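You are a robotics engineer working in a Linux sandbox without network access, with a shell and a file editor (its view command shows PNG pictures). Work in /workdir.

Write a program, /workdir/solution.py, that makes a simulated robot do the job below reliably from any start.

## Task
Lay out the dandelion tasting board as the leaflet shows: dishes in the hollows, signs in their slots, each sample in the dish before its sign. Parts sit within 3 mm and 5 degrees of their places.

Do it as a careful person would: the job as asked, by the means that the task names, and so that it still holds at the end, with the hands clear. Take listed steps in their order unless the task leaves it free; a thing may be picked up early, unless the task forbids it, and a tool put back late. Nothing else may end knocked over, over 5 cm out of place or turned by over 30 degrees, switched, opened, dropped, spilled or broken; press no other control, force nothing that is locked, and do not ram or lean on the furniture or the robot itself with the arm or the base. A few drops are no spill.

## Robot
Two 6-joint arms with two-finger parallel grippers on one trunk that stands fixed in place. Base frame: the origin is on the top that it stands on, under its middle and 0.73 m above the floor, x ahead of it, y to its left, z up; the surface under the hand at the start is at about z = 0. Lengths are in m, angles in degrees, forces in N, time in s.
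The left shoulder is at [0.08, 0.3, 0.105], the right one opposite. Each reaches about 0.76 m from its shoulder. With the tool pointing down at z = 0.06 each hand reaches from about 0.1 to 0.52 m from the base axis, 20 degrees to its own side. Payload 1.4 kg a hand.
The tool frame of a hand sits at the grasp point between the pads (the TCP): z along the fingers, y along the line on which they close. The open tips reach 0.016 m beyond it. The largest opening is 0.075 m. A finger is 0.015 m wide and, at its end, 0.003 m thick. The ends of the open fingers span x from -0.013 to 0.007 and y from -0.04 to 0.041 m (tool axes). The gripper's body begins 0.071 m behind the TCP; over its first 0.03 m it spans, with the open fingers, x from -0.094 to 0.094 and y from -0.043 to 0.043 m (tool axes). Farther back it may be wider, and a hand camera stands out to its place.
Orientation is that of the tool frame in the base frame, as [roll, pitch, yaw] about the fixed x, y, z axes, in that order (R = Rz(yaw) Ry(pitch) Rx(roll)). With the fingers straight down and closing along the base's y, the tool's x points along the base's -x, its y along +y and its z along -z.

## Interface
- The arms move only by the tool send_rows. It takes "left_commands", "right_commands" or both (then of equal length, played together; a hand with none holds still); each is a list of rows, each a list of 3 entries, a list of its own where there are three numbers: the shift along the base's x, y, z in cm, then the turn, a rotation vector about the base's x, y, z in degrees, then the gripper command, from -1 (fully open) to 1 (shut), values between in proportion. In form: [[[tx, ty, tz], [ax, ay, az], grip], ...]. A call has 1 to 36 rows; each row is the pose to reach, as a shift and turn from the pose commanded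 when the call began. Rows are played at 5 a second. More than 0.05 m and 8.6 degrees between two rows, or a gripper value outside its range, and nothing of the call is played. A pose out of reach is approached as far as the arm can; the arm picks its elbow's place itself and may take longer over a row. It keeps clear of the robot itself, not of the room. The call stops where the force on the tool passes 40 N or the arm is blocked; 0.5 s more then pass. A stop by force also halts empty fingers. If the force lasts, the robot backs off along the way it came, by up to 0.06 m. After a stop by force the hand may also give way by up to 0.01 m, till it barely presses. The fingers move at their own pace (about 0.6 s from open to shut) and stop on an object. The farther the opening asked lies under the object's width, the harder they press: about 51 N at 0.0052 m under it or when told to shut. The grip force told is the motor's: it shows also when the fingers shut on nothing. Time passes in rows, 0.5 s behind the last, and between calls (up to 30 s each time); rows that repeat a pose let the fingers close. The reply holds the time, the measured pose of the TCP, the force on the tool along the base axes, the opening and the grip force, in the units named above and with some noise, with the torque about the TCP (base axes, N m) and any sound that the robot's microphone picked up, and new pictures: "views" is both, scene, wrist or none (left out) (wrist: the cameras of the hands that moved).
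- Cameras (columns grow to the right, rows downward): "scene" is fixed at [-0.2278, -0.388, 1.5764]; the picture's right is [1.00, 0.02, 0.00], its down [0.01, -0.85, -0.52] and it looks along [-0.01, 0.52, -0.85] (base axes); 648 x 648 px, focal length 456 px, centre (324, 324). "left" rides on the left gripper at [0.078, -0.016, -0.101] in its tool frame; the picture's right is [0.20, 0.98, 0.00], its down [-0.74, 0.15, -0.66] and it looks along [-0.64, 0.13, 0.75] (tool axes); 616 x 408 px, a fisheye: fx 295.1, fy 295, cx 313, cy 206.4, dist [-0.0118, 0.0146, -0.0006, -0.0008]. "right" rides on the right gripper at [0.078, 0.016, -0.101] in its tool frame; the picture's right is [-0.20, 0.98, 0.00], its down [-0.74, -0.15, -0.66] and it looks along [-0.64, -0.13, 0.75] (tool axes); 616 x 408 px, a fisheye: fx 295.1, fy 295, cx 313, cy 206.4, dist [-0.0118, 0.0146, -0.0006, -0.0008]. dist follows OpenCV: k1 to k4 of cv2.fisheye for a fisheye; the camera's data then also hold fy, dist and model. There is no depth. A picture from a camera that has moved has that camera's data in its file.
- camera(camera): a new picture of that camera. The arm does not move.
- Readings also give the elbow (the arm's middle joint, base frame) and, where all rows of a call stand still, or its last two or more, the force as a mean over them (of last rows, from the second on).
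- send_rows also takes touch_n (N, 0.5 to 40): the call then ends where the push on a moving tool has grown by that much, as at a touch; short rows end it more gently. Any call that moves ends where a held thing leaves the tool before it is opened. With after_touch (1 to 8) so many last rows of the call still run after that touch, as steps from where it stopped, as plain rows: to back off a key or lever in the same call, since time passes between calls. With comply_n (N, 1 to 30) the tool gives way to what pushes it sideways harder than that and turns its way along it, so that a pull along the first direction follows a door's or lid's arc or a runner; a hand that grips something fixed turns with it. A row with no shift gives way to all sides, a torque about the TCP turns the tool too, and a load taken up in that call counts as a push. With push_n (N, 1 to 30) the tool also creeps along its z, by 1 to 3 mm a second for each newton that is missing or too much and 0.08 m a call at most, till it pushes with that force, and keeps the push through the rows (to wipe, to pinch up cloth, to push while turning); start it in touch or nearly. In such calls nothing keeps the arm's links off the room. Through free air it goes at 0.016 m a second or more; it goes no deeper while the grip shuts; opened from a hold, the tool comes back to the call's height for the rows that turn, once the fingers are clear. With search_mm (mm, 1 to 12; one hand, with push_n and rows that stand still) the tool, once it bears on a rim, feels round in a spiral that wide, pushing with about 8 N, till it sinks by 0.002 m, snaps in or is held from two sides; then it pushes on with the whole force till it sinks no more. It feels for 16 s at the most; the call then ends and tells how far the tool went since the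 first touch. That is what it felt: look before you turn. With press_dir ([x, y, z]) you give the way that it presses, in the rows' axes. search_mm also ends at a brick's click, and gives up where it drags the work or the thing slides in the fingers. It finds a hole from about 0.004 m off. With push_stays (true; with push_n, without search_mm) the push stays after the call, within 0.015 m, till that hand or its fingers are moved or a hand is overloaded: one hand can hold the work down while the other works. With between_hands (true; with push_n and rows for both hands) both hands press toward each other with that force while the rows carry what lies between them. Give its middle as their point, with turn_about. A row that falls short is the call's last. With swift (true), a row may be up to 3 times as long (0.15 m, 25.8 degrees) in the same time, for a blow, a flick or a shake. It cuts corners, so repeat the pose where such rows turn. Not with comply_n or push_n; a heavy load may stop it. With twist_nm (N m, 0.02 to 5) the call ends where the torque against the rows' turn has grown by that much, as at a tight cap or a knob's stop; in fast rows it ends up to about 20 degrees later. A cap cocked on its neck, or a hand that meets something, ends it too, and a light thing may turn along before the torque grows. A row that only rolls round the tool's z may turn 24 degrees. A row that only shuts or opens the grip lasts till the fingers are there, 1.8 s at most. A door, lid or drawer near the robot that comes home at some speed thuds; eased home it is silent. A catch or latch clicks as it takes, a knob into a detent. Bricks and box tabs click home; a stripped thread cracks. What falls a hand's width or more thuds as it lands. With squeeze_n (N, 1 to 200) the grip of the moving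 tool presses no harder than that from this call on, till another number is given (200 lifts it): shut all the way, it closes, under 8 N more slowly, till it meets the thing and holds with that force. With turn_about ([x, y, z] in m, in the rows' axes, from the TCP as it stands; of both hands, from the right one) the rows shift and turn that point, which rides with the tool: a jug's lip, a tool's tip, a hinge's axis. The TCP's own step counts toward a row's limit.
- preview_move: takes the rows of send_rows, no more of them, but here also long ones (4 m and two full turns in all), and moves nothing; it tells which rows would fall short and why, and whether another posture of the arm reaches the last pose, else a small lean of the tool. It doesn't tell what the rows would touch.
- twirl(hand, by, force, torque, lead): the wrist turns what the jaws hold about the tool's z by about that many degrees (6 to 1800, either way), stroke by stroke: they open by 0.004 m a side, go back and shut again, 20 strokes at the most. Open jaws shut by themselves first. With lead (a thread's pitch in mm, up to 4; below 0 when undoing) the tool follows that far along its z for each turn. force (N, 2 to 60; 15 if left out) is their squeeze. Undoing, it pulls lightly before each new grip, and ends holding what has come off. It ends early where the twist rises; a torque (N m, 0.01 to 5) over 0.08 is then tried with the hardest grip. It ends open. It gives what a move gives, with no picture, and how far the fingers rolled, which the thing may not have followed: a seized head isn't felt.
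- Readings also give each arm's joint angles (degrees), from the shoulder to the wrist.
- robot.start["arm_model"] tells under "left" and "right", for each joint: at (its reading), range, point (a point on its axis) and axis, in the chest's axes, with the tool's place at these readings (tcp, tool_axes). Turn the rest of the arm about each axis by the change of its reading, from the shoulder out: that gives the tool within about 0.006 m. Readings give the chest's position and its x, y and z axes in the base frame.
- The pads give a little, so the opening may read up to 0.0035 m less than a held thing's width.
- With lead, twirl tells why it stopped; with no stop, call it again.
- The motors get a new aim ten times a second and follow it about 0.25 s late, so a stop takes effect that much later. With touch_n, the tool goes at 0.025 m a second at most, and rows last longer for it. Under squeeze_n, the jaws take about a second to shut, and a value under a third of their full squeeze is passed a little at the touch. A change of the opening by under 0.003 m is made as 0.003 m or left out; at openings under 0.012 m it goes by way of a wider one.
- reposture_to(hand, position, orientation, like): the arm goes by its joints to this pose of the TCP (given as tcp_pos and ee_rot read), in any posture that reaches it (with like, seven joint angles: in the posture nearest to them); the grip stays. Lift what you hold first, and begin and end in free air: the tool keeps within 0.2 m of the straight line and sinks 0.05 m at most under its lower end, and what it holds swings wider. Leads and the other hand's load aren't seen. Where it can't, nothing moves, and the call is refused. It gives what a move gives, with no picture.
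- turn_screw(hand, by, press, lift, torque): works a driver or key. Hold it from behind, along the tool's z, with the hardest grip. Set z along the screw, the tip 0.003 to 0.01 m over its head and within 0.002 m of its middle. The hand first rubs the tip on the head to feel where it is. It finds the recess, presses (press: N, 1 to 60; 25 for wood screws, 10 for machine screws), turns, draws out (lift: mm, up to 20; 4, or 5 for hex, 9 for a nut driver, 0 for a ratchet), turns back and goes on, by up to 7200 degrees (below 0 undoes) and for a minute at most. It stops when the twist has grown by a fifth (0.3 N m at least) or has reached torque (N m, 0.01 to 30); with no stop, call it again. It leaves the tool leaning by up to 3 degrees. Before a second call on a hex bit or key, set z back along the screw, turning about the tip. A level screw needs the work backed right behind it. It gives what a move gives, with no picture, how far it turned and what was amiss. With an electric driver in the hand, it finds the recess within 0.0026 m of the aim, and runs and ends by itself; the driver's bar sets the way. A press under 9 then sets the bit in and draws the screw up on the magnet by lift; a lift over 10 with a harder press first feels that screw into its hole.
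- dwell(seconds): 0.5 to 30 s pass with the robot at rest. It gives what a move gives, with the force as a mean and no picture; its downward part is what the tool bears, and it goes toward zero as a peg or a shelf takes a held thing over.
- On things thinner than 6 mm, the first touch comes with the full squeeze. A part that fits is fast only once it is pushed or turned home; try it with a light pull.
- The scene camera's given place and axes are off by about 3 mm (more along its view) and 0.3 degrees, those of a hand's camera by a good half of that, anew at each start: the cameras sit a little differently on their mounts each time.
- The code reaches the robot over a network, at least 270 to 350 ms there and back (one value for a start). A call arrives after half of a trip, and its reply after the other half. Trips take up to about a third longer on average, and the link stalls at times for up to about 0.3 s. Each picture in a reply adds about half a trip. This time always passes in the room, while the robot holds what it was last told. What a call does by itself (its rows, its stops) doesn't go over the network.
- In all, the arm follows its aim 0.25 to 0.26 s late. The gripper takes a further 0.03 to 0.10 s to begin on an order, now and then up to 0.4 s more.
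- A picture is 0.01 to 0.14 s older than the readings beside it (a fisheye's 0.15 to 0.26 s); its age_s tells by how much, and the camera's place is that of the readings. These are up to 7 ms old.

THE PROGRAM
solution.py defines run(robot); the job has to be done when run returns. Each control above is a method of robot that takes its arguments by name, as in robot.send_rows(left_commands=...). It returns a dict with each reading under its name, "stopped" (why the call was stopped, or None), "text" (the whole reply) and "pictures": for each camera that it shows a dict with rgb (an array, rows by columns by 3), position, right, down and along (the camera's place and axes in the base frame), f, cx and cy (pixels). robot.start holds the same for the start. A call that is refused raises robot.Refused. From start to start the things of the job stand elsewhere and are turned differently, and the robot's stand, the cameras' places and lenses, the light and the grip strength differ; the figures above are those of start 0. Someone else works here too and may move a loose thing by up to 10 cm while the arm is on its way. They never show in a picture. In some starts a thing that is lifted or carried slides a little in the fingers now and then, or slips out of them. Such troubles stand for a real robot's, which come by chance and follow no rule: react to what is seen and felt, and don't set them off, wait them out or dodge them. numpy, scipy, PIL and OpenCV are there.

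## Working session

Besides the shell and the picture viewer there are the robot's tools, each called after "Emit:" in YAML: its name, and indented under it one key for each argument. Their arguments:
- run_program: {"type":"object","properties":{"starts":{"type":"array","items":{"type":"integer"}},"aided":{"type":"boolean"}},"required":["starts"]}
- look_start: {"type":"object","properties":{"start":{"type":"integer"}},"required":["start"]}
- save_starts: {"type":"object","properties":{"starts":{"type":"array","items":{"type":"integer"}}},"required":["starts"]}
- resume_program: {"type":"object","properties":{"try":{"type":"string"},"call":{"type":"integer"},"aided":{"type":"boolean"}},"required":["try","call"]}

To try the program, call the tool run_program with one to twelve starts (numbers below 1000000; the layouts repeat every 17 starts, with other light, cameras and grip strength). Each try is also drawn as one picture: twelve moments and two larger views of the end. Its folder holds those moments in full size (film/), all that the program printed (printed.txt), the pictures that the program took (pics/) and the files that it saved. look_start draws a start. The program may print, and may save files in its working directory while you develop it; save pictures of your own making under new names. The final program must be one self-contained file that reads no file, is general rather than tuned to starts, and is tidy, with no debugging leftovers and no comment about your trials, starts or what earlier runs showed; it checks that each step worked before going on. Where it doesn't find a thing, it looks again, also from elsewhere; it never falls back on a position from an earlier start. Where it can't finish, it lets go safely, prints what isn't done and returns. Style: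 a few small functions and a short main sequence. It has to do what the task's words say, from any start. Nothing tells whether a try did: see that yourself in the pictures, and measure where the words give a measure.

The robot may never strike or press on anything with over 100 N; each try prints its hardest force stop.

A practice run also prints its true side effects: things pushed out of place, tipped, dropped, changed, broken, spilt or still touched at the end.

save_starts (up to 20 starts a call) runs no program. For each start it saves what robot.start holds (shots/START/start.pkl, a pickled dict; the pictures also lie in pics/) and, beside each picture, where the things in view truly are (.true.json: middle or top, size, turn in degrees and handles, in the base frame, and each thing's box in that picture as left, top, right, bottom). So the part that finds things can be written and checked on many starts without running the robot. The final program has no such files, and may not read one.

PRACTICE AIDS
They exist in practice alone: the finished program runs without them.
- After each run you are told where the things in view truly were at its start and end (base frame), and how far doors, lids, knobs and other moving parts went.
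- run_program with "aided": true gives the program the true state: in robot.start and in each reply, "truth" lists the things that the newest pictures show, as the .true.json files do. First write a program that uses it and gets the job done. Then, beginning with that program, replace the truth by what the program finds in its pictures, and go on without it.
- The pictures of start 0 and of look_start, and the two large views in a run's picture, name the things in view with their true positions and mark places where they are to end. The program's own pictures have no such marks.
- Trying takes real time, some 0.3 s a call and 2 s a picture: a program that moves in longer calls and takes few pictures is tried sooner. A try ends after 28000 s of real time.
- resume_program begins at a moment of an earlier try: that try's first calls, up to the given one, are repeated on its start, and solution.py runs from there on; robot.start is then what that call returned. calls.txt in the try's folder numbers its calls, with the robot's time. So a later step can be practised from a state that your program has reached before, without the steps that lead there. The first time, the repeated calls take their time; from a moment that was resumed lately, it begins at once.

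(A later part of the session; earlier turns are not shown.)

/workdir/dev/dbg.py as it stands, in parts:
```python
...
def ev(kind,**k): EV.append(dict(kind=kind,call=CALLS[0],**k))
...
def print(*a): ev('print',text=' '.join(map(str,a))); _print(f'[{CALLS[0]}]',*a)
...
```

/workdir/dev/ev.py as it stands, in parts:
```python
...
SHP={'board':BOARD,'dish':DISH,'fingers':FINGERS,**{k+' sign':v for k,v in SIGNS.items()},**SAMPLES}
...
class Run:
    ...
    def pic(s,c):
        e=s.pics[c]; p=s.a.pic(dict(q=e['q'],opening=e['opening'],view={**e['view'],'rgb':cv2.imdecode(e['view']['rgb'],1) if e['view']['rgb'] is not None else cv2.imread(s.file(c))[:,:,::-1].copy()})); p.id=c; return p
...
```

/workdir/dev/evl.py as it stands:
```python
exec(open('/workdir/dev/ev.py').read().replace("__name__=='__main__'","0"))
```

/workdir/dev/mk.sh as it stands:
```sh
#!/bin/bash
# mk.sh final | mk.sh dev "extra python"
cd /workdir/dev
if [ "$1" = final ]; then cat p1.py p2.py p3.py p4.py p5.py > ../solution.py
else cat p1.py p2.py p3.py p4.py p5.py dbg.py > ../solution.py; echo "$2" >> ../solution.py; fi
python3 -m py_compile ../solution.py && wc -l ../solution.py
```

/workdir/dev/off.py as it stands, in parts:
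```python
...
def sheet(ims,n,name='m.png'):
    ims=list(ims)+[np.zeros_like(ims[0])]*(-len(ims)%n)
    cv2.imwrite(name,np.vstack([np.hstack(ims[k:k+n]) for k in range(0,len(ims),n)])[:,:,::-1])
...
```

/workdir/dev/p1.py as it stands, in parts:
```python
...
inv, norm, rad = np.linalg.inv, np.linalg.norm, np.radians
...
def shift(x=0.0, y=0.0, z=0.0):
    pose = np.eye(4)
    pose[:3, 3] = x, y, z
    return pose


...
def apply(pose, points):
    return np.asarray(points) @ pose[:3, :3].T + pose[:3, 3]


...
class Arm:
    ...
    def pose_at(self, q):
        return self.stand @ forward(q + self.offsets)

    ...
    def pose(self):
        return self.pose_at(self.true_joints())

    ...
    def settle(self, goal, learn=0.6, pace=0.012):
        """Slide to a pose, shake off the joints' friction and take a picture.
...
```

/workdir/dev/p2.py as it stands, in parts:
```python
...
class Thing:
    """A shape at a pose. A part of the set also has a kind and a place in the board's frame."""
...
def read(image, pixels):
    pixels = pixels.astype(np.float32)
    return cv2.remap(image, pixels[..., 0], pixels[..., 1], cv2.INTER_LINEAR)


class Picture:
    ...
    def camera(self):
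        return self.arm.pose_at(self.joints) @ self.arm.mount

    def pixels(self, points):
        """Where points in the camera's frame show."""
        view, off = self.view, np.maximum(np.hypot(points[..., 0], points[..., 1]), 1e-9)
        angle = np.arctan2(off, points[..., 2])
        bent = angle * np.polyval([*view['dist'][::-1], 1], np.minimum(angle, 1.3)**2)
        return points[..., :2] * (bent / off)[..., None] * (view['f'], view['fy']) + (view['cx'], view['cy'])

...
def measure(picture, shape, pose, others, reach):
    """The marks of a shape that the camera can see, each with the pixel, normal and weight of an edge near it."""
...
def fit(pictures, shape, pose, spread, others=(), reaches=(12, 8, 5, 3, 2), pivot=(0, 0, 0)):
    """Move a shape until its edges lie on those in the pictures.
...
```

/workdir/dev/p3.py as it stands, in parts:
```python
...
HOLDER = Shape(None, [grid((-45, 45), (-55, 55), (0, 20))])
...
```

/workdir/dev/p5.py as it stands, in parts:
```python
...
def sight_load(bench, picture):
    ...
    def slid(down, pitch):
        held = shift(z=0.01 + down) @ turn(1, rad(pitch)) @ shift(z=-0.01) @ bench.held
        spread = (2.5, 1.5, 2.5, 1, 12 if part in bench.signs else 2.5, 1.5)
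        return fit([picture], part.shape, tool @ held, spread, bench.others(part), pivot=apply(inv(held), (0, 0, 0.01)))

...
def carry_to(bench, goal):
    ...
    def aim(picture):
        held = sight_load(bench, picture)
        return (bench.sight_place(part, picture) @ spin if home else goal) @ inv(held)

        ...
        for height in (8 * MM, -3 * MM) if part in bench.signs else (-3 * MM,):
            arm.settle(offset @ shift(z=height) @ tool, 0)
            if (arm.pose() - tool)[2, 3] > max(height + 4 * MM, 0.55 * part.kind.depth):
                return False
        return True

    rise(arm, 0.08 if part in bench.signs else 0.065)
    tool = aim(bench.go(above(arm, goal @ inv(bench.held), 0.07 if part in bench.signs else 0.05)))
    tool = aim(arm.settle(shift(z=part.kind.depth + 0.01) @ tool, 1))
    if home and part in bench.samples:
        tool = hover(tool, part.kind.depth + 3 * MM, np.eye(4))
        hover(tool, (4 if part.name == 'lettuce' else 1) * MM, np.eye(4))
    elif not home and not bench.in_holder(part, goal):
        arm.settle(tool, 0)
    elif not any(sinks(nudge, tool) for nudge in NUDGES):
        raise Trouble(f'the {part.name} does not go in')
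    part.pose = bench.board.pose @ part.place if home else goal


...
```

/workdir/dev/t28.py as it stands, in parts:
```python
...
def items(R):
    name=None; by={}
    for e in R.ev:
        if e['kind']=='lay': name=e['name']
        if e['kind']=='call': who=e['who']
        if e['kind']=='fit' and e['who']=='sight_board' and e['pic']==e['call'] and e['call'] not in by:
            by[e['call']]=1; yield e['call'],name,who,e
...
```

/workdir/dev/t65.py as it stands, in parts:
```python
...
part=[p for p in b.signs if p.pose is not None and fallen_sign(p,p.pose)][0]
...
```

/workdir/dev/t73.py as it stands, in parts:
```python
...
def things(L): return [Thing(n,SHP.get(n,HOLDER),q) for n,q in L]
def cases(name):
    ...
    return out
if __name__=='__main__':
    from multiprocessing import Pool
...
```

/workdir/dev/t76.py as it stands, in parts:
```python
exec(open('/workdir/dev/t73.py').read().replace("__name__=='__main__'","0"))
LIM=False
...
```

Emit:
run_program:
  starts: [233,216,250,267,229]
  aided: true

```text
start 233: the program ran to its end; ended at 694 s after 205 calls; force stops 0; side effects: none; picture: runs/031_start233/film.png
truly, at the start (base frame, m): tasting board middle [0.385, 0.225, 0.013], turned -91.0 degrees; tasting dish middle [0.188, 0.427, 0.011], turned -53.0 degrees; lettuce sign middle [0.493, -0.112, 0.038], turned -70.0 degrees; lettuce heart middle [0.157, 0.04, 0.014], turned 19.0 degrees; tasting dish middle [0.302, 0.527, 0.011], turned -83.0 degrees; leaf sign middle [0.525, -0.036, 0.038], turned -70.0 degrees; dandelion leaf sprig middle [0.254, 0.285, 0.01], turned -94.0 degrees; tasting dish middle [0.415, 0.443, 0.011], turned -90.0 degrees; flower sign middle [0.545, -0.092, 0.038], turned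 -70.0 degrees; tasting dish middle [0.449, 0.521, 0.011], turned -97.0 degrees; root sign middle [0.472, -0.055, 0.038], turned -70.0 degrees; root stick middle [0.214, 0.155, 0.01], turned 103.0 degrees; mill hopper middle [0.452, -0.355, 0.023], turned -90.0 degrees; spindle cap middle [0.377, -0.235, 0.009], turned -90.0 degrees; grounds drawer middle [0.298, -0.346, 0.024], turned -86.0 degrees; spacer collar middle [0.287, -0.235, 0.008], turned -90.0 degrees
truly, at the end (base frame, m): tasting board middle [0.385, 0.225, 0.013], turned -91.0 degrees; tasting dish middle [0.366, 0.186, 0.031], turned -91.0 degrees; lettuce sign middle [0.451, 0.343, 0.042], turned -92.0 degrees; lettuce heart middle [0.157, 0.04, 0.014], turned 19.0 degrees; tasting dish middle [0.364, 0.105, 0.031], turned -91.0 degrees; leaf sign middle [0.449, 0.263, 0.042], turned -93.0 degrees; dandelion leaf sprig middle [0.254, 0.285, 0.01], turned -94.0 degrees; tasting dish middle [0.368, 0.265, 0.031], turned -92.0 degrees; flower sign middle [0.447, 0.183, 0.042], turned -91.0 degrees; dandelion bloom middle [0.284, -0.001, 0.009], turned -57.0 degrees; tasting dish middle [0.37, 0.346, 0.031], turned -92.0 degrees; root sign middle [0.443, 0.103, 0.042], turned -91.0 degrees; root stick middle [0.214, 0.155, 0.01], turned 103.0 degrees; mill hopper middle [0.452, -0.355, 0.023], turned -90.0 degrees; spindle cap middle [0.377, -0.235, 0.009], turned -90.0 degrees; grounds drawer middle [0.298, -0.346, 0.024], turned -86.0 degrees
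{}
[204] The board is laid out.
dis(-0.9,-0.3,z20,0d,t0) dis(-0.3,0.7,z20,0d,t0) dis(0.3,-0.3,z20,-1d,t0) dis(0.9,0.7,z20,-1d,t0) rooS(-1.5,-1.0,z10,0d,t3) bloS(1.1,-0.9,z10,0d,t0) sprS(1.7,-0.9,z10,-2d,t0) letS(2.3,-0.9,z10,-1d,t0) blo-- let-- roo-- spr--
calls 204 pics 126 cpu 45

start 216: the program ran to its end; ended at 713 s after 212 calls; force stops 0; side effects: none; picture: runs/031_start216/film.png
truly, at the start (base frame, m): tasting board middle [0.385, 0.225, 0.013], turned -91.0 degrees; tasting dish middle [0.188, 0.427, 0.011], turned -53.0 degrees; lettuce sign middle [0.493, -0.112, 0.038], turned -70.0 degrees; lettuce heart middle [0.157, 0.04, 0.014], turned 19.0 degrees; tasting dish middle [0.302, 0.527, 0.011], turned -83.0 degrees; leaf sign middle [0.525, -0.036, 0.038], turned -70.0 degrees; dandelion leaf sprig middle [0.254, 0.285, 0.01], turned -94.0 degrees; tasting dish middle [0.415, 0.443, 0.011], turned -90.0 degrees; flower sign middle [0.545, -0.092, 0.038], turned -70.0 degrees; dandelion bloom middle [0.284, -0.001, 0.009], turned -57.0 degrees; tasting dish middle [0.449, 0.521, 0.011], turned -97.0 degrees; root sign middle [0.472, -0.055, 0.038], turned -70.0 degrees; root stick middle [0.214, 0.155, 0.01], turned 103.0 degrees; mill hopper middle [0.452, -0.355, 0.023], turned -90.0 degrees; spindle cap middle [0.377, -0.235, 0.009], turned -90.0 degrees; grounds drawer middle [0.298, -0.346, 0.024], turned -86.0 degrees
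truly, at the end (base frame, m): tasting board middle [0.385, 0.225, 0.013], turned -91.0 degrees; tasting dish middle [0.364, 0.105, 0.031], turned -91.0 degrees; lettuce sign middle [0.451, 0.343, 0.042], turned -91.0 degrees; lettuce heart middle [0.157, 0.04, 0.014], turned 19.0 degrees; tasting dish middle [0.366, 0.185, 0.031], turned -91.0 degrees; leaf sign middle [0.449, 0.263, 0.042], turned -92.0 degrees; dandelion leaf sprig middle [0.254, 0.285, 0.01], turned -94.0 degrees; tasting dish middle [0.368, 0.266, 0.031], turned -91.0 degrees; flower sign middle [0.446, 0.183, 0.042], turned -91.0 degrees; dandelion bloom middle [0.284, -0.001, 0.009], turned -57.0 degrees; tasting dish middle [0.37, 0.346, 0.031], turned -92.0 degrees; root sign middle [0.445, 0.103, 0.042], turned -91.0 degrees; root stick middle [0.214, 0.155, 0.01], turned 103.0 degrees; mill hopper middle [0.452, -0.355, 0.023], turned -90.0 degrees; spindle cap middle [0.377, -0.235, 0.009], turned -90.0 degrees; grounds drawer middle [0.298, -0.346, 0.024], turned -86.0 degrees
{}
[63] Trying again: the dish for the sprig is no longer where it was
[211] The board is laid out.
dis(-0.9,-0.3,z20,0d,t0) dis(-0.3,-0.3,z20,0d,t0) dis(0.3,0.7,z20,0d,t0) dis(0.9,0.7,z20,-1d,t0) rooS(0.5,-0.9,z10,0d,t0) bloS(0.1,-0.9,z10,0d,t0) sprS(1.7,-0.9,z10,-1d,t0) letS(2.3,-0.9,z10,0d,t0) blo-- let-- roo-- spr--
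calls 211 pics 128 cpu 45

start 250: the program ran to its end; ended at 787 s after 232 calls; force stops 0; side effects: none; picture: runs/031_start250/film.png
truly, at the start (base frame, m): tasting board middle [0.385, 0.225, 0.013], turned -91.0 degrees; tasting dish middle [0.188, 0.427, 0.011], turned -53.0 degrees; lettuce sign middle [0.493, -0.112, 0.038], turned -70.0 degrees; lettuce heart middle [0.157, 0.04, 0.014], turned 19.0 degrees; tasting dish middle [0.302, 0.527, 0.011], turned -83.0 degrees; leaf sign middle [0.525, -0.036, 0.038], turned -70.0 degrees; dandelion leaf sprig middle [0.254, 0.285, 0.01], turned -94.0 degrees; tasting dish middle [0.415, 0.443, 0.011], turned -90.0 degrees; flower sign middle [0.545, -0.092, 0.038], turned -70.0 degrees; tasting dish middle [0.449, 0.521, 0.011], turned -97.0 degrees; root sign middle [0.472, -0.055, 0.038], turned -70.0 degrees; root stick middle [0.214, 0.155, 0.01], turned 103.0 degrees; mill hopper middle [0.452, -0.355, 0.023], turned -90.0 degrees; spindle cap middle [0.377, -0.235, 0.009], turned -90.0 degrees; grounds drawer middle [0.298, -0.346, 0.024], turned -86.0 degrees; spacer collar middle [0.287, -0.235, 0.008], turned -90.0 degrees
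truly, at the end (base frame, m): tasting board middle [0.386, 0.225, 0.013], turned -91.0 degrees; tasting dish middle [0.364, 0.105, 0.031], turned -91.0 degrees; lettuce sign middle [0.451, 0.343, 0.042], turned -92.0 degrees; lettuce heart middle [0.157, 0.04, 0.014], turned 19.0 degrees; tasting dish middle [0.366, 0.185, 0.031], turned -91.0 degrees; leaf sign middle [0.449, 0.263, 0.042], turned -92.0 degrees; dandelion leaf sprig middle [0.254, 0.285, 0.01], turned -94.0 degrees; tasting dish middle [0.368, 0.265, 0.031], turned -92.0 degrees; flower sign middle [0.446, 0.183, 0.042], turned -92.0 degrees; dandelion bloom middle [0.284, -0.001, 0.009], turned -57.0 degrees; tasting dish middle [0.371, 0.345, 0.031], turned -91.0 degrees; root sign middle [0.445, 0.103, 0.042], turned -92.0 degrees; root stick middle [0.214, 0.155, 0.01], turned 103.0 degrees; mill hopper middle [0.452, -0.355, 0.023], turned -90.0 degrees; spindle cap middle [0.377, -0.235, 0.009], turned -90.0 degrees; grounds drawer middle [0.298, -0.346, 0.024], turned -86.0 degrees
{}
[65] Trying again: the dish for the sprig is no longer where it was
[74] Trying again: the fingers do not get down beside the dish for the sprig
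[231] The board is laid out.
dis(-1.9,-0.4,z20,0d,t0) dis(-1.3,-0.3,z20,0d,t0) dis(-0.7,-0.3,z20,-1d,t0) dis(0.9,-0.3,z20,0d,t0) rooS(-0.5,-1.0,z10,-1d,t0) bloS(-0.9,-0.9,z10,-1d,t0) sprS(0.7,-0.9,z10,-1d,t0) letS(1.3,-0.9,z10,-1d,t0) blo-- let-- roo-- spr--
calls 231 pics 143 cpu 46

start 267: the program ran to its end; ended at 796 s after 228 calls; force stops 0; side effects: none; picture: runs/031_start267/film.png
truly, at the start (base frame, m): tasting board middle [0.385, 0.225, 0.013], turned -91.0 degrees; tasting dish middle [0.188, 0.427, 0.011], turned -53.0 degrees; lettuce sign middle [0.493, -0.112, 0.038], turned -70.0 degrees; lettuce heart middle [0.157, 0.04, 0.014], turned 19.0 degrees; tasting dish middle [0.302, 0.527, 0.011], turned -83.0 degrees; leaf sign middle [0.525, -0.036, 0.038], turned -70.0 degrees; dandelion leaf sprig middle [0.254, 0.285, 0.01], turned -94.0 degrees; tasting dish middle [0.415, 0.443, 0.011], turned -90.0 degrees; flower sign middle [0.545, -0.092, 0.038], turned -70.0 degrees; dandelion bloom middle [0.284, -0.001, 0.009], turned -57.0 degrees; tasting dish middle [0.449, 0.521, 0.011], turned -97.0 degrees; root sign middle [0.472, -0.055, 0.038], turned -70.0 degrees; root stick middle [0.214, 0.155, 0.01], turned 103.0 degrees; mill hopper middle [0.452, -0.355, 0.023], turned -90.0 degrees; spindle cap middle [0.377, -0.235, 0.009], turned -90.0 degrees; grounds drawer middle [0.298, -0.346, 0.024], turned -86.0 degrees
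truly, at the end (base frame, m): tasting board middle [0.386, 0.225, 0.013], turned -91.0 degrees; tasting dish middle [0.364, 0.105, 0.031], turned -91.0 degrees; lettuce sign middle [0.45, 0.343, 0.042], turned -92.0 degrees; lettuce heart middle [0.157, 0.04, 0.014], turned 19.0 degrees; tasting dish middle [0.366, 0.185, 0.031], turned -91.0 degrees; leaf sign middle [0.449, 0.263, 0.042], turned -92.0 degrees; dandelion leaf sprig middle [0.254, 0.285, 0.01], turned -94.0 degrees; tasting dish middle [0.368, 0.265, 0.031], turned -91.0 degrees; flower sign middle [0.446, 0.184, 0.042], turned -91.0 degrees; dandelion bloom middle [0.284, -0.001, 0.009], turned -57.0 degrees; tasting dish middle [0.37, 0.346, 0.031], turned -91.0 degrees; root sign middle [0.445, 0.103, 0.042], turned -92.0 degrees; root stick middle [0.214, 0.155, 0.01], turned 103.0 degrees; mill hopper middle [0.452, -0.355, 0.023], turned -90.0 degrees; spindle cap middle [0.377, -0.235, 0.009], turned -90.0 degrees; grounds drawer middle [0.298, -0.346, 0.024], turned -86.0 degrees
{}
[103] Trying again: the fingers do not get down beside the root sign
[146] Trying again: the fingers do not get down beside the lettuce sign
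[227] The board is laid out.
dis(-1.9,-0.4,z20,0d,t0) dis(-1.3,-0.3,z20,0d,t0) dis(-0.7,-0.3,z20,0d,t0) dis(-0.1,0.7,z20,0d,t0) rooS(-0.5,-1.0,z10,-1d,t0) bloS(-0.9,0.1,z10,0d,t0) sprS(0.7,-0.9,z10,-1d,t0) letS(0.3,-0.9,z10,-1d,t0) blo-- let-- roo-- spr--
calls 227 pics 140 cpu 45

start 229: the program ran to its end; ended at 692 s after 202 calls; force stops 0; side effects: none; picture: runs/031_start229/film.png
truly, at the start (base frame, m): tasting board middle [0.344, 0.172, 0.013], turned -92.0 degrees; tasting dish middle [0.248, 0.399, 0.011], turned -86.0 degrees; lettuce sign middle [0.438, -0.113, 0.038], turned -95.0 degrees; lettuce heart middle [0.146, -0.123, 0.014], turned -42.0 degrees; tasting dish middle [0.195, 0.507, 0.011], turned -105.0 degrees; leaf sign middle [0.499, -0.058, 0.038], turned -95.0 degrees; dandelion leaf sprig middle [0.143, 0.216, 0.01], turned -88.0 degrees; tasting dish middle [0.37, 0.399, 0.011], turned -93.0 degrees; flower sign middle [0.494, -0.118, 0.038], turned -95.0 degrees; dandelion bloom middle [0.291, -0.069, 0.009], turned -93.0 degrees; tasting dish middle [0.349, 0.51, 0.011], turned -82.0 degrees; root sign middle [0.443, -0.054, 0.038], turned -95.0 degrees; root stick middle [0.2, 0.059, 0.01], turned 86.0 degrees; spindle cap middle [0.327, -0.285, 0.009], turned -90.0 degrees; mill hopper middle [0.402, -0.405, 0.023], turned -90.0 degrees; tasting leaflet middle [0.564, 0.215, 0.133], turned -86.0 degrees
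truly, at the end (base frame, m): tasting board middle [0.344, 0.172, 0.013], turned -92.0 degrees; tasting dish middle [0.32, 0.053, 0.031], turned -92.0 degrees; lettuce sign middle [0.411, 0.289, 0.042], turned -93.0 degrees; lettuce heart middle [0.146, -0.123, 0.014], turned -42.0 degrees; tasting dish middle [0.33, 0.293, 0.031], turned -92.0 degrees; leaf sign middle [0.408, 0.209, 0.042], turned -93.0 degrees; dandelion leaf sprig middle [0.143, 0.216, 0.01], turned -88.0 degrees; tasting dish middle [0.327, 0.212, 0.031], turned -92.0 degrees; flower sign middle [0.404, 0.129, 0.042], turned -92.0 degrees; dandelion bloom middle [0.291, -0.069, 0.009], turned -93.0 degrees; tasting dish middle [0.323, 0.132, 0.031], turned -92.0 degrees; root sign middle [0.401, 0.049, 0.042], turned -92.0 degrees; root stick middle [0.2, 0.059, 0.01], turned 86.0 degrees; spindle cap middle [0.327, -0.285, 0.009], turned -90.0 degrees; mill hopper middle [0.402, -0.405, 0.023], turned -90.0 degrees; spacer collar middle [0.237, -0.285, 0.008], turned -90.0 degrees
{}
[201] The board is laid out.
dis(-1.8,0.2,z20,0d,t0) dis(-1.6,-0.7,z20,0d,t0) dis(-0.4,-0.6,z20,0d,t0) dis(-0.2,0.4,z20,0d,t0) rooS(-0.3,-0.9,z10,0d,t0) bloS(-0.1,-0.9,z10,0d,t0) sprS(1.1,-0.8,z10,-1d,t0) letS(1.3,-0.7,z10,-1d,t0) let-- blo-- roo-- spr--
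calls 201 pics 122 cpu 44
```

```bash
cd /workdir/dev; python3 t70.py 031_start233 031_start216 031_start250 031_start267 031_start229 | sed 's/  */ /g' | cut -c1-200 | awk '/down miss/{printf " [%s]", $5; next} /^031/{print "\n"$0; next} {split($0,a,"|"); printf "\n%s %s %s %s|%s|%s", $1,$2,$3,$4,a[2],a[3]}'; echo; python3 lg.py 031_start267 96 112 138 152
```

```text
031_start233
 [3.0] [2.2] [2.9] [3.3]
122 roo T20 s1.00| true ctr[-4.4 -3. 50. ] tilt1 yaw0.0| est tip[-4. -1.5 51.5] p-1.9
123 roo T18 s0.99| true ctr[-0.5 -1. 9. ] tilt1 yaw0.0| est tip[-1.5 0.1 9.8] p0.6
124 roo T19 s0.99| true ctr[0.5 0.1 1. ] tilt0 yaw0.0| est tip[-0.4 0.8 2.7] p-0.3
125 roo T18 s0.99| true ctr[ 1.5 -0.9 1. ] tilt0 yaw0.0| est tip[0.1 0.3 2. ] p0.2 [-0.1] [4.0]
145 let T37 s1.00| true ctr[-1.6 -2.9 51. ] tilt1 yaw0.0| est tip[-3.3 -2.4 51.6] p-0.2
146 let T37 s1.00| true ctr[ 0.3 -0.9 10. ] tilt1 yaw-1.0| est tip[ 0.1 -0.5 9.7] p-0.8
147 let T36 s1.00| true ctr[1.3 0.1 2. ] tilt2 yaw-1.0| est tip[-0.8 0.2 2.5] p1.0 [0.4] [2.6]
165 spr T31 s0.99| true ctr[-2.2 -4. 55. ] tilt1 yaw-2.0| est tip[-2.4 -3.1 55. ] p-1.2
166 spr T30 s0.99| true ctr[ 0.7 -0.9 11. ] tilt1 yaw-2.0| est tip[-0.3 -0. 10.7] p0.9
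167 spr T31 s0.99| true ctr[ 0.7 -0.9 3. ] tilt1 yaw-2.0| est tip[-0. 0.1 2.8] p0.1 [0.5] [2.8]
187 blo T43 s1.00| true ctr[-1.9 -1. 52. ] tilt1 yaw0.0| est tip[-1.4 0.4 53. ] p-2.8
188 blo T40 s0.99| true ctr[ 0.1 -0.9 11. ] tilt2 yaw0.0| est tip[-0.2 0. 11.2] p-0.3
189 blo T40 s0.99| true ctr[ 0.1 -0.9 1. ] tilt2 yaw0.0| est tip[-1. 1. 0.9] p1.1 [1.0] [3.2]
031_start216
 [2.2] [2.1] [2.8] [3.3]
129 roo T20 s1.00| true ctr[-1.5 -1. 51. ] tilt1 yaw0.0| est tip[-2.2 0.3 52.6] p-2.0
130 roo T17 s0.99| true ctr[ 1.5 -0.9 8. ] tilt1 yaw0.0| est tip[-0.6 -0.1 9.6] p0.7
131 roo T18 s0.99| true ctr[ 1.5 -0.9 2. ] tilt1 yaw0.0| est tip[0.4 0.2 4. ] p0.2 [-1.4] [4.4]
150 let T38 s0.99| true ctr[-0.7 -1.9 50. ] tilt0 yaw1.0| est tip[-2.2 -1. 51.2] p-1.2
151 let T37 s1.00| true ctr[ 2.3 -0.9 9. ] tilt1 yaw0.0| est tip[ 1.3 -0.4 9.4] p-0.5
152 let T36 s0.99| true ctr[1.3 0.1 2. ] tilt1 yaw0.0| est tip[-0.2 0.5 2.5] p0.5 [0.5] [2.9]
172 spr T31 s0.98| true ctr[-2.3 -2. 51. ] tilt1 yaw-1.0| est tip[-2.6 -1.6 52.1] p-2.8
173 spr T29 s0.98| true ctr[ 0.7 -0.9 9. ] tilt2 yaw-1.0| est tip[-0.4 -0.5 9.3] p1.2
174 spr T30 s0.94| true ctr[-0.3 0.1 2. ] tilt1 yaw-1.0| est tip[-1.3 0.4 2.5] p0.9 [0.4] [2.8]
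194 blo T48 s1.00| true ctr[-1.9 -2. 54. ] tilt1 yaw0.0| est tip[-1.8 -1.1 55.5] p-3.5
195 blo T45 s1.00| true ctr[ 3.1 -1.9 11. ] tilt2 yaw0.0| est tip[ 1.7 -0.4 11.7] p-0.4
196 blo T44 s0.98| true ctr[1.1 0.1 3. ] tilt2 yaw-1.0| est tip[-0.5 0.6 3.1] p0.1 [0.6] [3.7]
031_start250
 [2.8] [2.8] [2.7] [3.7]
141 let T37 s1.00| true ctr[-1.7 -0.9 50. ] tilt0 yaw0.0| est tip[-2.2 -0.6 50.5] p-1.1
142 let T36 s1.00| true ctr[ 1.3 -0.9 9. ] tilt1 yaw-1.0| est tip[ 1. -0.4 8.9] p-0.6
143 let T35 s1.00| true ctr[ 1.3 -0.9 3. ] tilt2 yaw-1.0| est tip[-1.3 -0.9 3.3] p1.3 [0.8] [3.1]
163 roo T20 s0.82| true ctr[-1.4 -4. 52. ] tilt2 yaw-2.0| est tip[-1.2 -3. 53.8] p-1.9
164 roo T18 s0.96| true ctr[ 0.5 -1.9 10. ] tilt0 yaw-1.0| est tip[ 0.1 -1.2 10.8] p0.3
165 roo T18 s0.97| true ctr[0.5 0.1 2. ] tilt0 yaw0.0| est tip[0.3 0.9 3.1] p0.1 [-0.7] [3.5]
185 spr T33 s0.99| true ctr[-1.2 -2.9 54. ] tilt1 yaw-1.0| est tip[-0.9 -1.6 54.6] p-2.1
186 spr T31 s0.99| true ctr[ 1.7 -1.9 12. ] tilt1 yaw-2.0| est tip[ 1.9 -0.4 11.5] p0.5
187 spr T32 s0.97| true ctr[-0.3 -0.9 3. ] tilt1 yaw-1.0| est tip[ 0.2 -0.8 2.7] p-0.0 [0.2] [2.1]
206 blo T47 s1.00| true ctr[-3.9 0. 49. ] tilt0 yaw-1.0| est tip[-2.6 0.4 50. ] p-2.7
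207 blo T44 s1.00| true ctr[-0.9 -0.9 8. ] tilt3 yaw-2.0| est tip[-1.6 0.2 8.5] p-0.2
208 blo T44 s0.94| true ctr[ 1.1 -0.9 3. ] tilt3 yaw-2.0| est tip[-6.7 0. 3.7] p6.4
209 blo T51 s0.97| true ctr[ 3.1 -0.9 3. ] tilt4 yaw-2.0| est tip[3.7 1.4 3.8] p-7.6
210 blo T43 s0.99| true ctr[ 1.1 -0.9 3. ] tilt4 yaw-2.0| est tip[-2. -0.4 3.8] p2.3
211 blo T45 s0.96| true ctr[1.1 0.1 2. ] tilt2 yaw-2.0| est tip[-3.7 1.9 2.7] p2.8 [6.9]
213 blo T44 s0.95| true ctr[2.1 0.1 2. ] tilt4 yaw-2.0| est tip[-0.4 3. 2.9] p1.0
214 blo T45 s0.95| true ctr[ 2.1 -0.9 1. ] tilt3 yaw-2.0| est tip[ 0.5 -0.1 1.8] p-0.1 [7.1]
216 blo T44 s1.00| true ctr[-1.9 0. 2. ] tilt4 yaw-2.0| est tip[-3.8 1.8 3. ] p1.3 [1.7] [3.7]
031_start267
 [2.8] [2.4] [2.2] [2.9]
129 roo T25 s1.00| true ctr[-1.5 -1. 50. ] tilt0 yaw-1.0| est tip[-1.6 -0.3 51.7] p-1.7
130 roo T23 s0.99| true ctr[ 0.5 -0.9 8. ] tilt2 yaw-1.0| est tip[-1.3 0. 9.7] p0.3
131 roo T23 s0.98| true ctr[ 1.5 -0.9 1. ] tilt1 yaw-1.0| est tip[ 0. -0.1 2.3] p0.1 [-0.2] [4.1]
160 let T43 s1.00| true ctr[-3.6 -3. 53. ] tilt0 yaw-1.0| est tip[-3.9 -2.6 53.5] p-1.5
161 let T41 s1.00| true ctr[ 1.3 -0.9 10. ] tilt1 yaw-1.0| est tip[-0.5 -0.5 10.2] p-0.6
162 let T41 s0.99| true ctr[ 1.3 -1.9 0. ] tilt2 yaw-1.0| est tip[-0.9 -1.3 1. ] p0.5 [0.1] [3.8]
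183 spr T38 s0.98| true ctr[-2.3 -2. 52. ] tilt1 yaw-1.0| est tip[-2.1 -0.9 52.3] p-2.6
184 spr T35 s0.99| true ctr[-0.3 -1.9 8. ] tilt2 yaw-1.0| est tip[-1.2 -1.1 8. ] p1.0
185 spr T36 s0.98| true ctr[-0.3 -0.9 2. ] tilt1 yaw-1.0| est tip[-1.9 -0.1 2.3] p-0.1
186 spr T36 s0.98| true ctr[2.7 0.1 3. ] tilt1 yaw-1.0| est tip[1.2 0. 3.5] p-0.0
187 spr T36 s0.97| true ctr[0.7 0.1 3. ] tilt1 yaw-1.0| est tip[-0.4 1.3 3.1] p-0.2
188 spr T36 s0.97| true ctr[ 2.7 -0.9 3. ] tilt1 yaw-1.0| est tip[1. 0.3 3. ] p0.1 [1.3] [2.9]
207 blo T48 s1.00| true ctr[-5.9 -1. 53. ] tilt1 yaw-2.0| est tip[-5.4 -0.9 54. ] p-2.8
208 blo T45 s0.99| true ctr[-0.9 -1.9 10. ] tilt2 yaw-1.0| est tip[-2.3 0.2 10.7] p-0.1
209 blo T46 s1.00| true ctr[2.1 0.1 3. ] tilt2 yaw-1.0| est tip[-0.2 2.5 4.2] p-0.4
210 blo T45 s0.97| true ctr[2.1 0.1 2. ] tilt2 yaw-1.0| est tip[-3.2 1.7 3.9] p2.2 [6.8]
212 blo T45 s1.00| true ctr[ 1.1 -0.9 3. ] tilt5 yaw-1.0| est tip[-3.6 1.9 3.8] p3.0 [1.5] [3.8]
031_start229
 [2.9] [2.7] [2.9] [3.2]
122 roo T20 s0.89| true ctr[-3.4 -0. 51. ] tilt2 yaw0.0| est tip[-1.7 1.5 52. ] p-1.8
123 roo T18 s1.00| true ctr[-1.4 0. 8. ] tilt1 yaw0.0| est tip[-1.5 0.8 8.8] p0.4
124 roo T18 s1.00| true ctr[-0.3 -0.9 2. ] tilt1 yaw1.0| est tip[-0.2 0.1 3.4] p0.1 [0.5] [4.0]
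142 let T26 s0.97| true ctr[-4.7 -1.9 50. ] tilt1 yaw-1.0| est tip[-4.4 -0.9 50.9] p-2.5
143 let T23 s0.99| true ctr[-1.7 -1.8 6. ] tilt1 yaw-1.0| est tip[-4.5 -1.4 7. ] p1.2
144 let T24 s1.00| true ctr[1.2 0.3 2. ] tilt0 yaw-1.0| est tip[0.3 0.5 2.6] p0.2 [0.5] [3.3]
162 blo T37 s0.99| true ctr[-5.1 -1.1 55. ] tilt1 yaw-1.0| est tip[-3.8 0.3 55.4] p-2.8
163 blo T34 s0.96| true ctr[-1.1 -1.9 10. ] tilt2 yaw-1.0| est tip[-0.3 -1. 9.7] p1.5
164 blo T36 s0.97| true ctr[-1.1 -0.9 4. ] tilt1 yaw0.0| est tip[-0.4 0.7 3.5] p-0.1 [0.4] [2.8]
183 spr T31 s1.00| true ctr[-5.9 -3. 54. ] tilt0 yaw-1.0| est tip[-4.5 -1.9 54.5] p-0.9
184 spr T30 s0.94| true ctr[-1.9 -1.9 9. ] tilt1 yaw-1.0| est tip[-2. -0.7 8.7] p0.9
185 spr T31 s0.92| true ctr[-1. 0.1 3. ] tilt1 yaw-1.0| est tip[-0.8 0.5 3.3] p-0.6
186 spr T30 s0.94| true ctr[ 0.1 -0.8 2. ] tilt1 yaw-1.0| est tip[-0.3 -0.4 2.5] p0.1 [0.0] [2.7]
96 let_go/rise op57.6
97 find/go op74.6 <1.00 e[ 1 15 -1] y-0 t0/0>
98 find/go op74.6 <0.97 e[ 4 15 2] y0 t0/1>
99 take_hold/go op54.0 <0.97 e[ 6 15 4] y1 t0/2>
100 draw_holder/take_hold op54.0 miss[-0.1 0.7 -1.5] z101 sag2.0 <0.99 e[ 6 14 3] y1 t0/1>
101 draw_holder/take_hold op54.0 miss[ 0. -1.9 6.2] z68 sag1.8 <0.97 e[ 5 15 2] y0 t0/1>
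102 draw_holder/take_hold op54.0 miss[ 0.6 -2.2 3.1] z67 sag1.5 <0.99 e[ 6 15 3] y0 t0/1>
103 draw_holder/take_hold op54.0 miss[ 1. -1.5 6.5] z68 sag1.5 <0.95 e[ 7 15 3] y1 t0/1> PRINT Trying again: the fingers do not get down beside the root si
104 let_go/rise op54.0
105 let_go/rise op54.0
106 find/go op74.9 <0.97 e[ 3 15 3] y-0 t0/1>
107 take_hold/go op54.2 <0.99 e[ 5 15 3] y1 t0/2>
108 draw_holder/take_hold op54.2 miss[ 0.8 -1.6 6. ] z99 <0.98 e[ 5 15 3] y0 t0/1>
109 draw_holder/take_hold op54.2 miss[-0.4 0.2 -0.7] z67 <0.98 e[ 6 15 3] y0 t0/1>
110 take_hold/grip op45.1 g41
111 take_hold/look op45.1 g42
112 draw_holder op45.1 g41 miss[ 0. -0.2 0. ] z67

138 find/go op74.9 <0.98 e[ 5 15 2] y0 t0/1>
139 allows/grip op54.2
140 allowed/allows
141 allowed/allows
142 take_hold/go op54.2 <0.99 e[ 7 15 4] y1 t0/1>
143 move/take_hold op54.2 miss[-0.1 1.6 -4.7] z101 sag1.4 <0.99 e[ 6 15 4] y1 t0/1>
144 move/take_hold op54.2 miss[ 0.5 -1.2 4.3] z69 <0.98 e[ 6 15 3] y1 t0/1>
145 move/take_hold op54.2 miss[ 1. -1.9 2.3] z69 <0.99 e[ 6 15 3] y1 t0/1>
146 move/take_hold op54.2 miss[ 2. -2.2 5.7] z68 <0.97 e[ 5 15 3] y1 t0/1> PRINT Trying again: the fingers do not get down beside the lettuce
147 let_go/rise op54.2
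148 let_go/rise op54.2
149 find/go op74.9 <0.99 e[ 3 15 3] y1 t0/1>
150 allows/grip op54.0
151 allowed/allows
152 allowed/allows
```

```bash
cd /workdir/dev; python3 - <<'E'
exec(open('/workdir/dev/evl.py').read())
ims=[]
for n,C in (('031_start250',(207,208,209,211)),('031_start267',(209,210))):
  R=Run(n)
  for c in C:
    p=R.pic(c); e=[e for e in R.ev if e['kind']=='fit' and e['pic']==c and 'sign' in e['shape']][0]
    others=[Thing(n,SHP.get(n,HOLDER),q) for n,q in e['others']]
    m=measure(p,SHP[e['shape']],e['pose'],others,3); sc=4
    im=cv2.resize(p.view['rgb'],None,fx=sc,fy=sc,interpolation=cv2.INTER_CUBIC); im=np.uint8(255*(im/255)**.6)
    u=p.pixels(apply(inv(p.camera())@e['pose'],m[:,:3]))
    for a,b,w in zip(u,m[:,3:5],m[:,7]):
        cv2.circle(im,tuple(int(v) for v in ((a+.5)*sc).round()),1,(0,255,255),-1)
        if w>0: cv2.circle(im,tuple(int(v) for v in ((b+.5)*sc).round()),2,(255,0,0),-1)
    ims.append(im[45*sc:215*sc,245*sc:385*sc]); print(c,err(e['start'],e['pose']).round(1))
sheet(ims,3,'m2.png')
E
```

```text
207 [ 2.8  0.4  0.1 -0.  -3.6  0.4]
208 [-3.  -0.1  0.2 -0.1  2.7  0.4]
209 [ 4.4  0.6 -0.   0.1 -4.7  0.6]
211 [-0.6  0.   0.1 -0.2  0.2  0.4]
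209 [ 1.6  0.8  0.8 -0.3 -3.   0.4]
210 [-1.   0.5  0.9 -0.4 -0.5  0.3]
```

View /workdir/dev/m2.png

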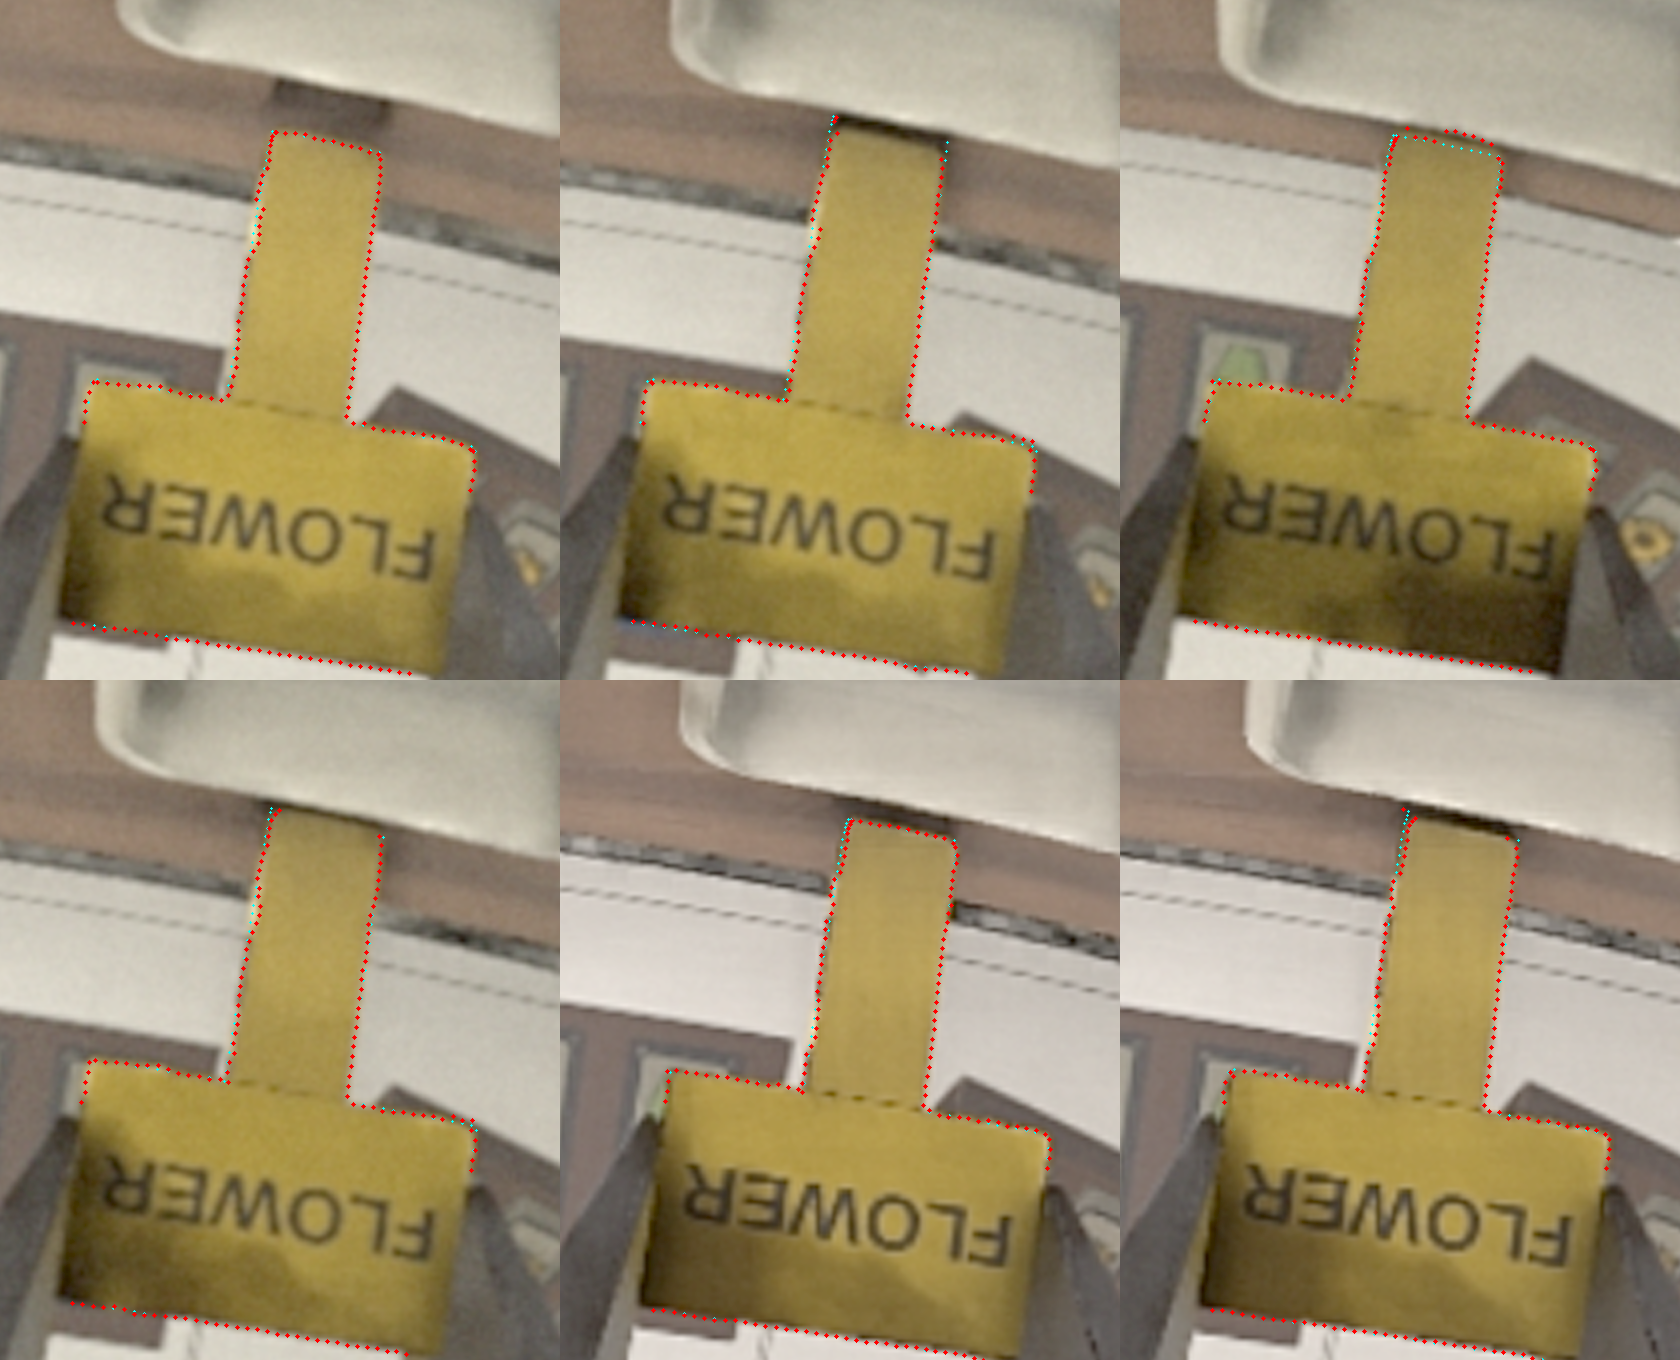

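```bash
cd /workdir/dev; cat > t78.py <<'E'
exec(open('/workdir/dev/t73.py').read().replace("__name__=='__main__'","0"))
LIM=False
V={'a12':(0,12,2.5),'a2.5':(0,2.5,2.5),'b2.5':(1,2.5,2.5),'b5':(1,5,2.5),'b5t':(1,5,1.2),'b12':(1,12,2.5),'b12t':(1,12,1)}
def work(name):
    out=[]; held=None
    for R,c,n,B,s,b,t in cases(name):
        try: p=R.pic(c)
        except Exception: continue
        tool=R.a.pose_at(p.joints); tilt=np.degrees(np.arccos(-tool[2,2]))
        if n==1: held=None; key=c
        if n==2:
            f=fit([p],SHP[s['shape']],s['start'],(2.5,1.5,2.5,1,12,1.5),things(s['others']),**s['kw']); held=inv(tool)@f.pose
        if n<=2 or held is None: continue
        Rb=B[:3,:3].T; o=dict(run=name,c=c,tt=t['tilt'],tilt=tilt,key=key)
        for k,(carry,pp,tt) in V.items():
            f=fit([p],SHP[s['shape']],tool@held if carry else s['start'],(tt,1.5,2.5,1,pp,1.5),things(s['others']),**s['kw'])
            o[k]=np.r_[err(tool@held,f.pose)[[0,4]],np.degrees(np.arcsin((inv(B)@f.pose)[0,2])),f.support]
        out.append(o)
    return out
if __name__=='__main__':
    from multiprocessing import Pool
    N=[os.path.basename(d) for d in sorted(glob.glob('/workdir/runs/0[23][01369]_*')) if os.path.exists(d+'/ev.pkl') and os.path.basename(d)>'020']
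    with Pool(2) as P: Q=sum(P.map(work,N),[])
    bad={}
    for q in Q:
        if q['tt']>6: bad.setdefault((q['run'],q['key']),q['c'])
    for lo,hi in ((0,24),(24,40),(40,60)):
        S=[q for q in Q if lo<=q['tilt']<hi and q['c']<bad.get((q['run'],q['key']),9999)]; print(lo,hi,len(S))
        for k in V:
            a=np.array([q[k] for q in S]); print('  %-4s'%k,'tip x %.1f %.1f max %.1f pitch %.1f %.1f sup %.3f'%(a[:,0].mean(),a[:,0].std(),np.abs(a[:,0]).max(),a[:,1].mean(),a[:,1].std(),a[:,3].mean()))
    S=[q for q in Q if q['tt']>8]
    for k in V: print(k,'pivoted: est-true %.1f %.1f'%(np.mean([q[k][2]-q['tt'] for q in S]),np.std([q[k][2]-q['tt'] for q in S])))
E
time OMP_NUM_THREADS=1 python3 t78.py
```

```text
0 24 200
  a12  tip x -0.2 0.5 max 2.5 pitch 0.3 0.9 sup 0.986
  a2.5 tip x -0.2 0.5 max 2.5 pitch 0.8 0.8 sup 0.983
  b2.5 tip x -0.4 0.5 max 2.7 pitch -0.1 0.8 sup 0.985
  b5   tip x -0.4 0.5 max 2.8 pitch -0.0 0.9 sup 0.985
  b5t  tip x -0.3 0.5 max 3.0 pitch 0.1 0.8 sup 0.986
  b12  tip x -0.4 0.5 max 2.8 pitch -0.1 0.9 sup 0.986
  b12t tip x -0.3 0.5 max 3.1 pitch 0.1 0.8 sup 0.986
24 40 66
  a12  tip x -0.2 0.6 max 2.1 pitch 0.1 0.5 sup 0.976
  a2.5 tip x -0.3 0.6 max 2.4 pitch 0.7 0.6 sup 0.975
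  b2.5 tip x -0.2 0.6 max 2.0 pitch -0.0 0.4 sup 0.977
  b5   tip x -0.2 0.6 max 2.1 pitch -0.0 0.4 sup 0.976
  b5t  tip x -0.2 0.5 max 1.9 pitch 0.1 0.5 sup 0.977
  b12  tip x -0.2 0.6 max 2.1 pitch -0.0 0.5 sup 0.976
  b12t tip x -0.2 0.5 max 1.9 pitch 0.1 0.5 sup 0.976
40 60 70
  a12  tip x -1.0 1.2 max 5.7 pitch 1.5 1.3 sup 0.978
  a2.5 tip x -1.5 0.9 max 4.8 pitch 2.4 1.0 sup 0.975
  b2.5 tip x -0.4 0.5 max 1.9 pitch 0.5 0.5 sup 0.979
  b5   tip x -0.5 0.7 max 3.4 pitch 0.7 0.8 sup 0.980
  b5t  tip x -0.5 0.8 max 3.6 pitch 0.6 0.8 sup 0.978
  b12  tip x -0.5 0.9 max 5.0 pitch 0.7 1.1 sup 0.979
  b12t tip x -0.6 1.0 max 5.2 pitch 0.7 1.0 sup 0.977
a12 pivoted: est-true -1.7 1.2
a2.5 pivoted: est-true -10.1 3.9
b2.5 pivoted: est-true -11.6 4.4
b5 pivoted: est-true -7.1 2.9
b5t pivoted: est-true -6.4 2.7
b12 pivoted: est-true -2.5 0.9
b12t pivoted: est-true -2.3 1.0
real	0m50.679s
user	1m26.066s
sys	0m0.602s
```

```bash
cd /workdir/dev; python3 - <<'E'
s=open('p5.py').read()
s=s.replace("12 if part in bench.signs else 2.5","8 if part in bench.signs else 2.5")
s=s.replace('''    tool = aim(arm.settle(shift(z=part.kind.depth + 0.01) @ tool, 1))
''','''    tool = aim(arm.settle(shift(z=part.kind.depth + 0.01) @ tool, 1))
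    if part in bench.signs:
        bench.held = inv(arm.pose()) @ part.pose  # lower down, a dish may hide its tip
''')
open('p5.py','w').write(s)
E
cat ../runs/028_start216/printed.txt; wc -l ../runs/028_start216/calls.txt; ls ../runs/028_start216/pics | wc -l; cat /tmp/sheet.py; cat t65.py
```

```text
Trying again: the bloom sign does not go in
Trying again: the bloom sign does not go in
Trying again: the bloom sign is no longer where it was
Trying again: no grasp takes the bloom sign to its place
Trying again: no grasp takes the bloom sign to its place
Trying again: no grasp takes the bloom sign to its place
Trying again: no grasp takes the bloom sign to its place
Trying again: no grasp takes the bloom sign to its place
Trying again: no grasp takes the bloom sign to its place
Trying again: no grasp takes the bloom sign to its place
Not in its place: bloom sign
516 ../runs/028_start216/calls.txt
688
import sys,glob
from PIL import Image, ImageDraw
run,lo,hi,out=sys.argv[1],int(sys.argv[2]),int(sys.argv[3]),sys.argv[4]
step=int(sys.argv[5]) if len(sys.argv)>5 else 1
fs=[f for f in sorted(glob.glob(f'/workdir/runs/{run}/pics/*_left.png')) if lo<=int(f[-12:-9])<=hi][::step]
w,h,n=(308,204,6) if len(fs)<=48 else (205,136,9)
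W=Image.new('RGB',(w*n,h*((len(fs)+n-1)//n)))
for k,f in enumerate(fs):
    im=Image.open(f).convert('RGB').resize((w,h)); ImageDraw.Draw(im).text((3,3),f[-12:-9],fill=(255,255,0)); W.paste(im,(w*(k%n),h*(k//n)))
W.save(out); print(len(fs))
exec(open('/workdir/dev/evl.py').read())
name,call=sys.argv[1],int(sys.argv[2])
R=Run(name)
st=[e for e in R.ev if e['kind']=='lay' and e['call']>=call][0]['state']
a=R.a; a.allows=lambda *k: True
b=Bench(a); b.board.pose=st['board']; b.holder.pose=st['holder']
for p,q in zip(b.parts,st['parts']): p.pose=q
for p in b.parts+[b.board,b.holder]: print(p.name,None if p.pose is None else ((p.pose[:3,3]*1000).round(),round(heading(p.pose)),p.pose[2,:3].round(2)))
part=[p for p in b.signs if p.pose is not None and fallen_sign(p,p.pose)][0]
print(part.pose)
G=grasps_of(part); obs=b.obstacles(part)
for key,g in G.items():
    for ang in (0,180):
        tool=part.pose@turn(2,rad(ang))@g.tool
        if a.reaches(tool,2) and a.reaches(shift(z=CLEAR)@tool,2):
            P=apply(tool,gripper_points(g.gap,g.width))
            print(key,g.tilt,round(g.width*1000),round(g.gap*1000),ang,'room %.1f'%(1000*clearance(P,obs)),'table %.1f'%(1000*P[:,2].min()),[(o.name,round(1000*clearance(P+[0,0,0],[o]),1)) for o in obs if clearance(P,[o])<P[:,2].min()])
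print('picks',list(usable(a,part.kind,part.pose,G,obs)))
print('puts',list(usable(a,part.kind,b.board.pose@part.place,{k:g for k,g in G.items() if g.square},obs,release=True)))
R.show([call],2)
```

```bash
cd /workdir/dev; ls ../runs/028_start216/pics/*_left.png | wc -l; python3 /tmp/sheet.py 028_start216 215 300 /workdir/dev/m2.png 2; ./mk.sh dev "ONLY=lambda b,p: p not in b.samples"
```

```text
342
33
1538 ../solution.py
```

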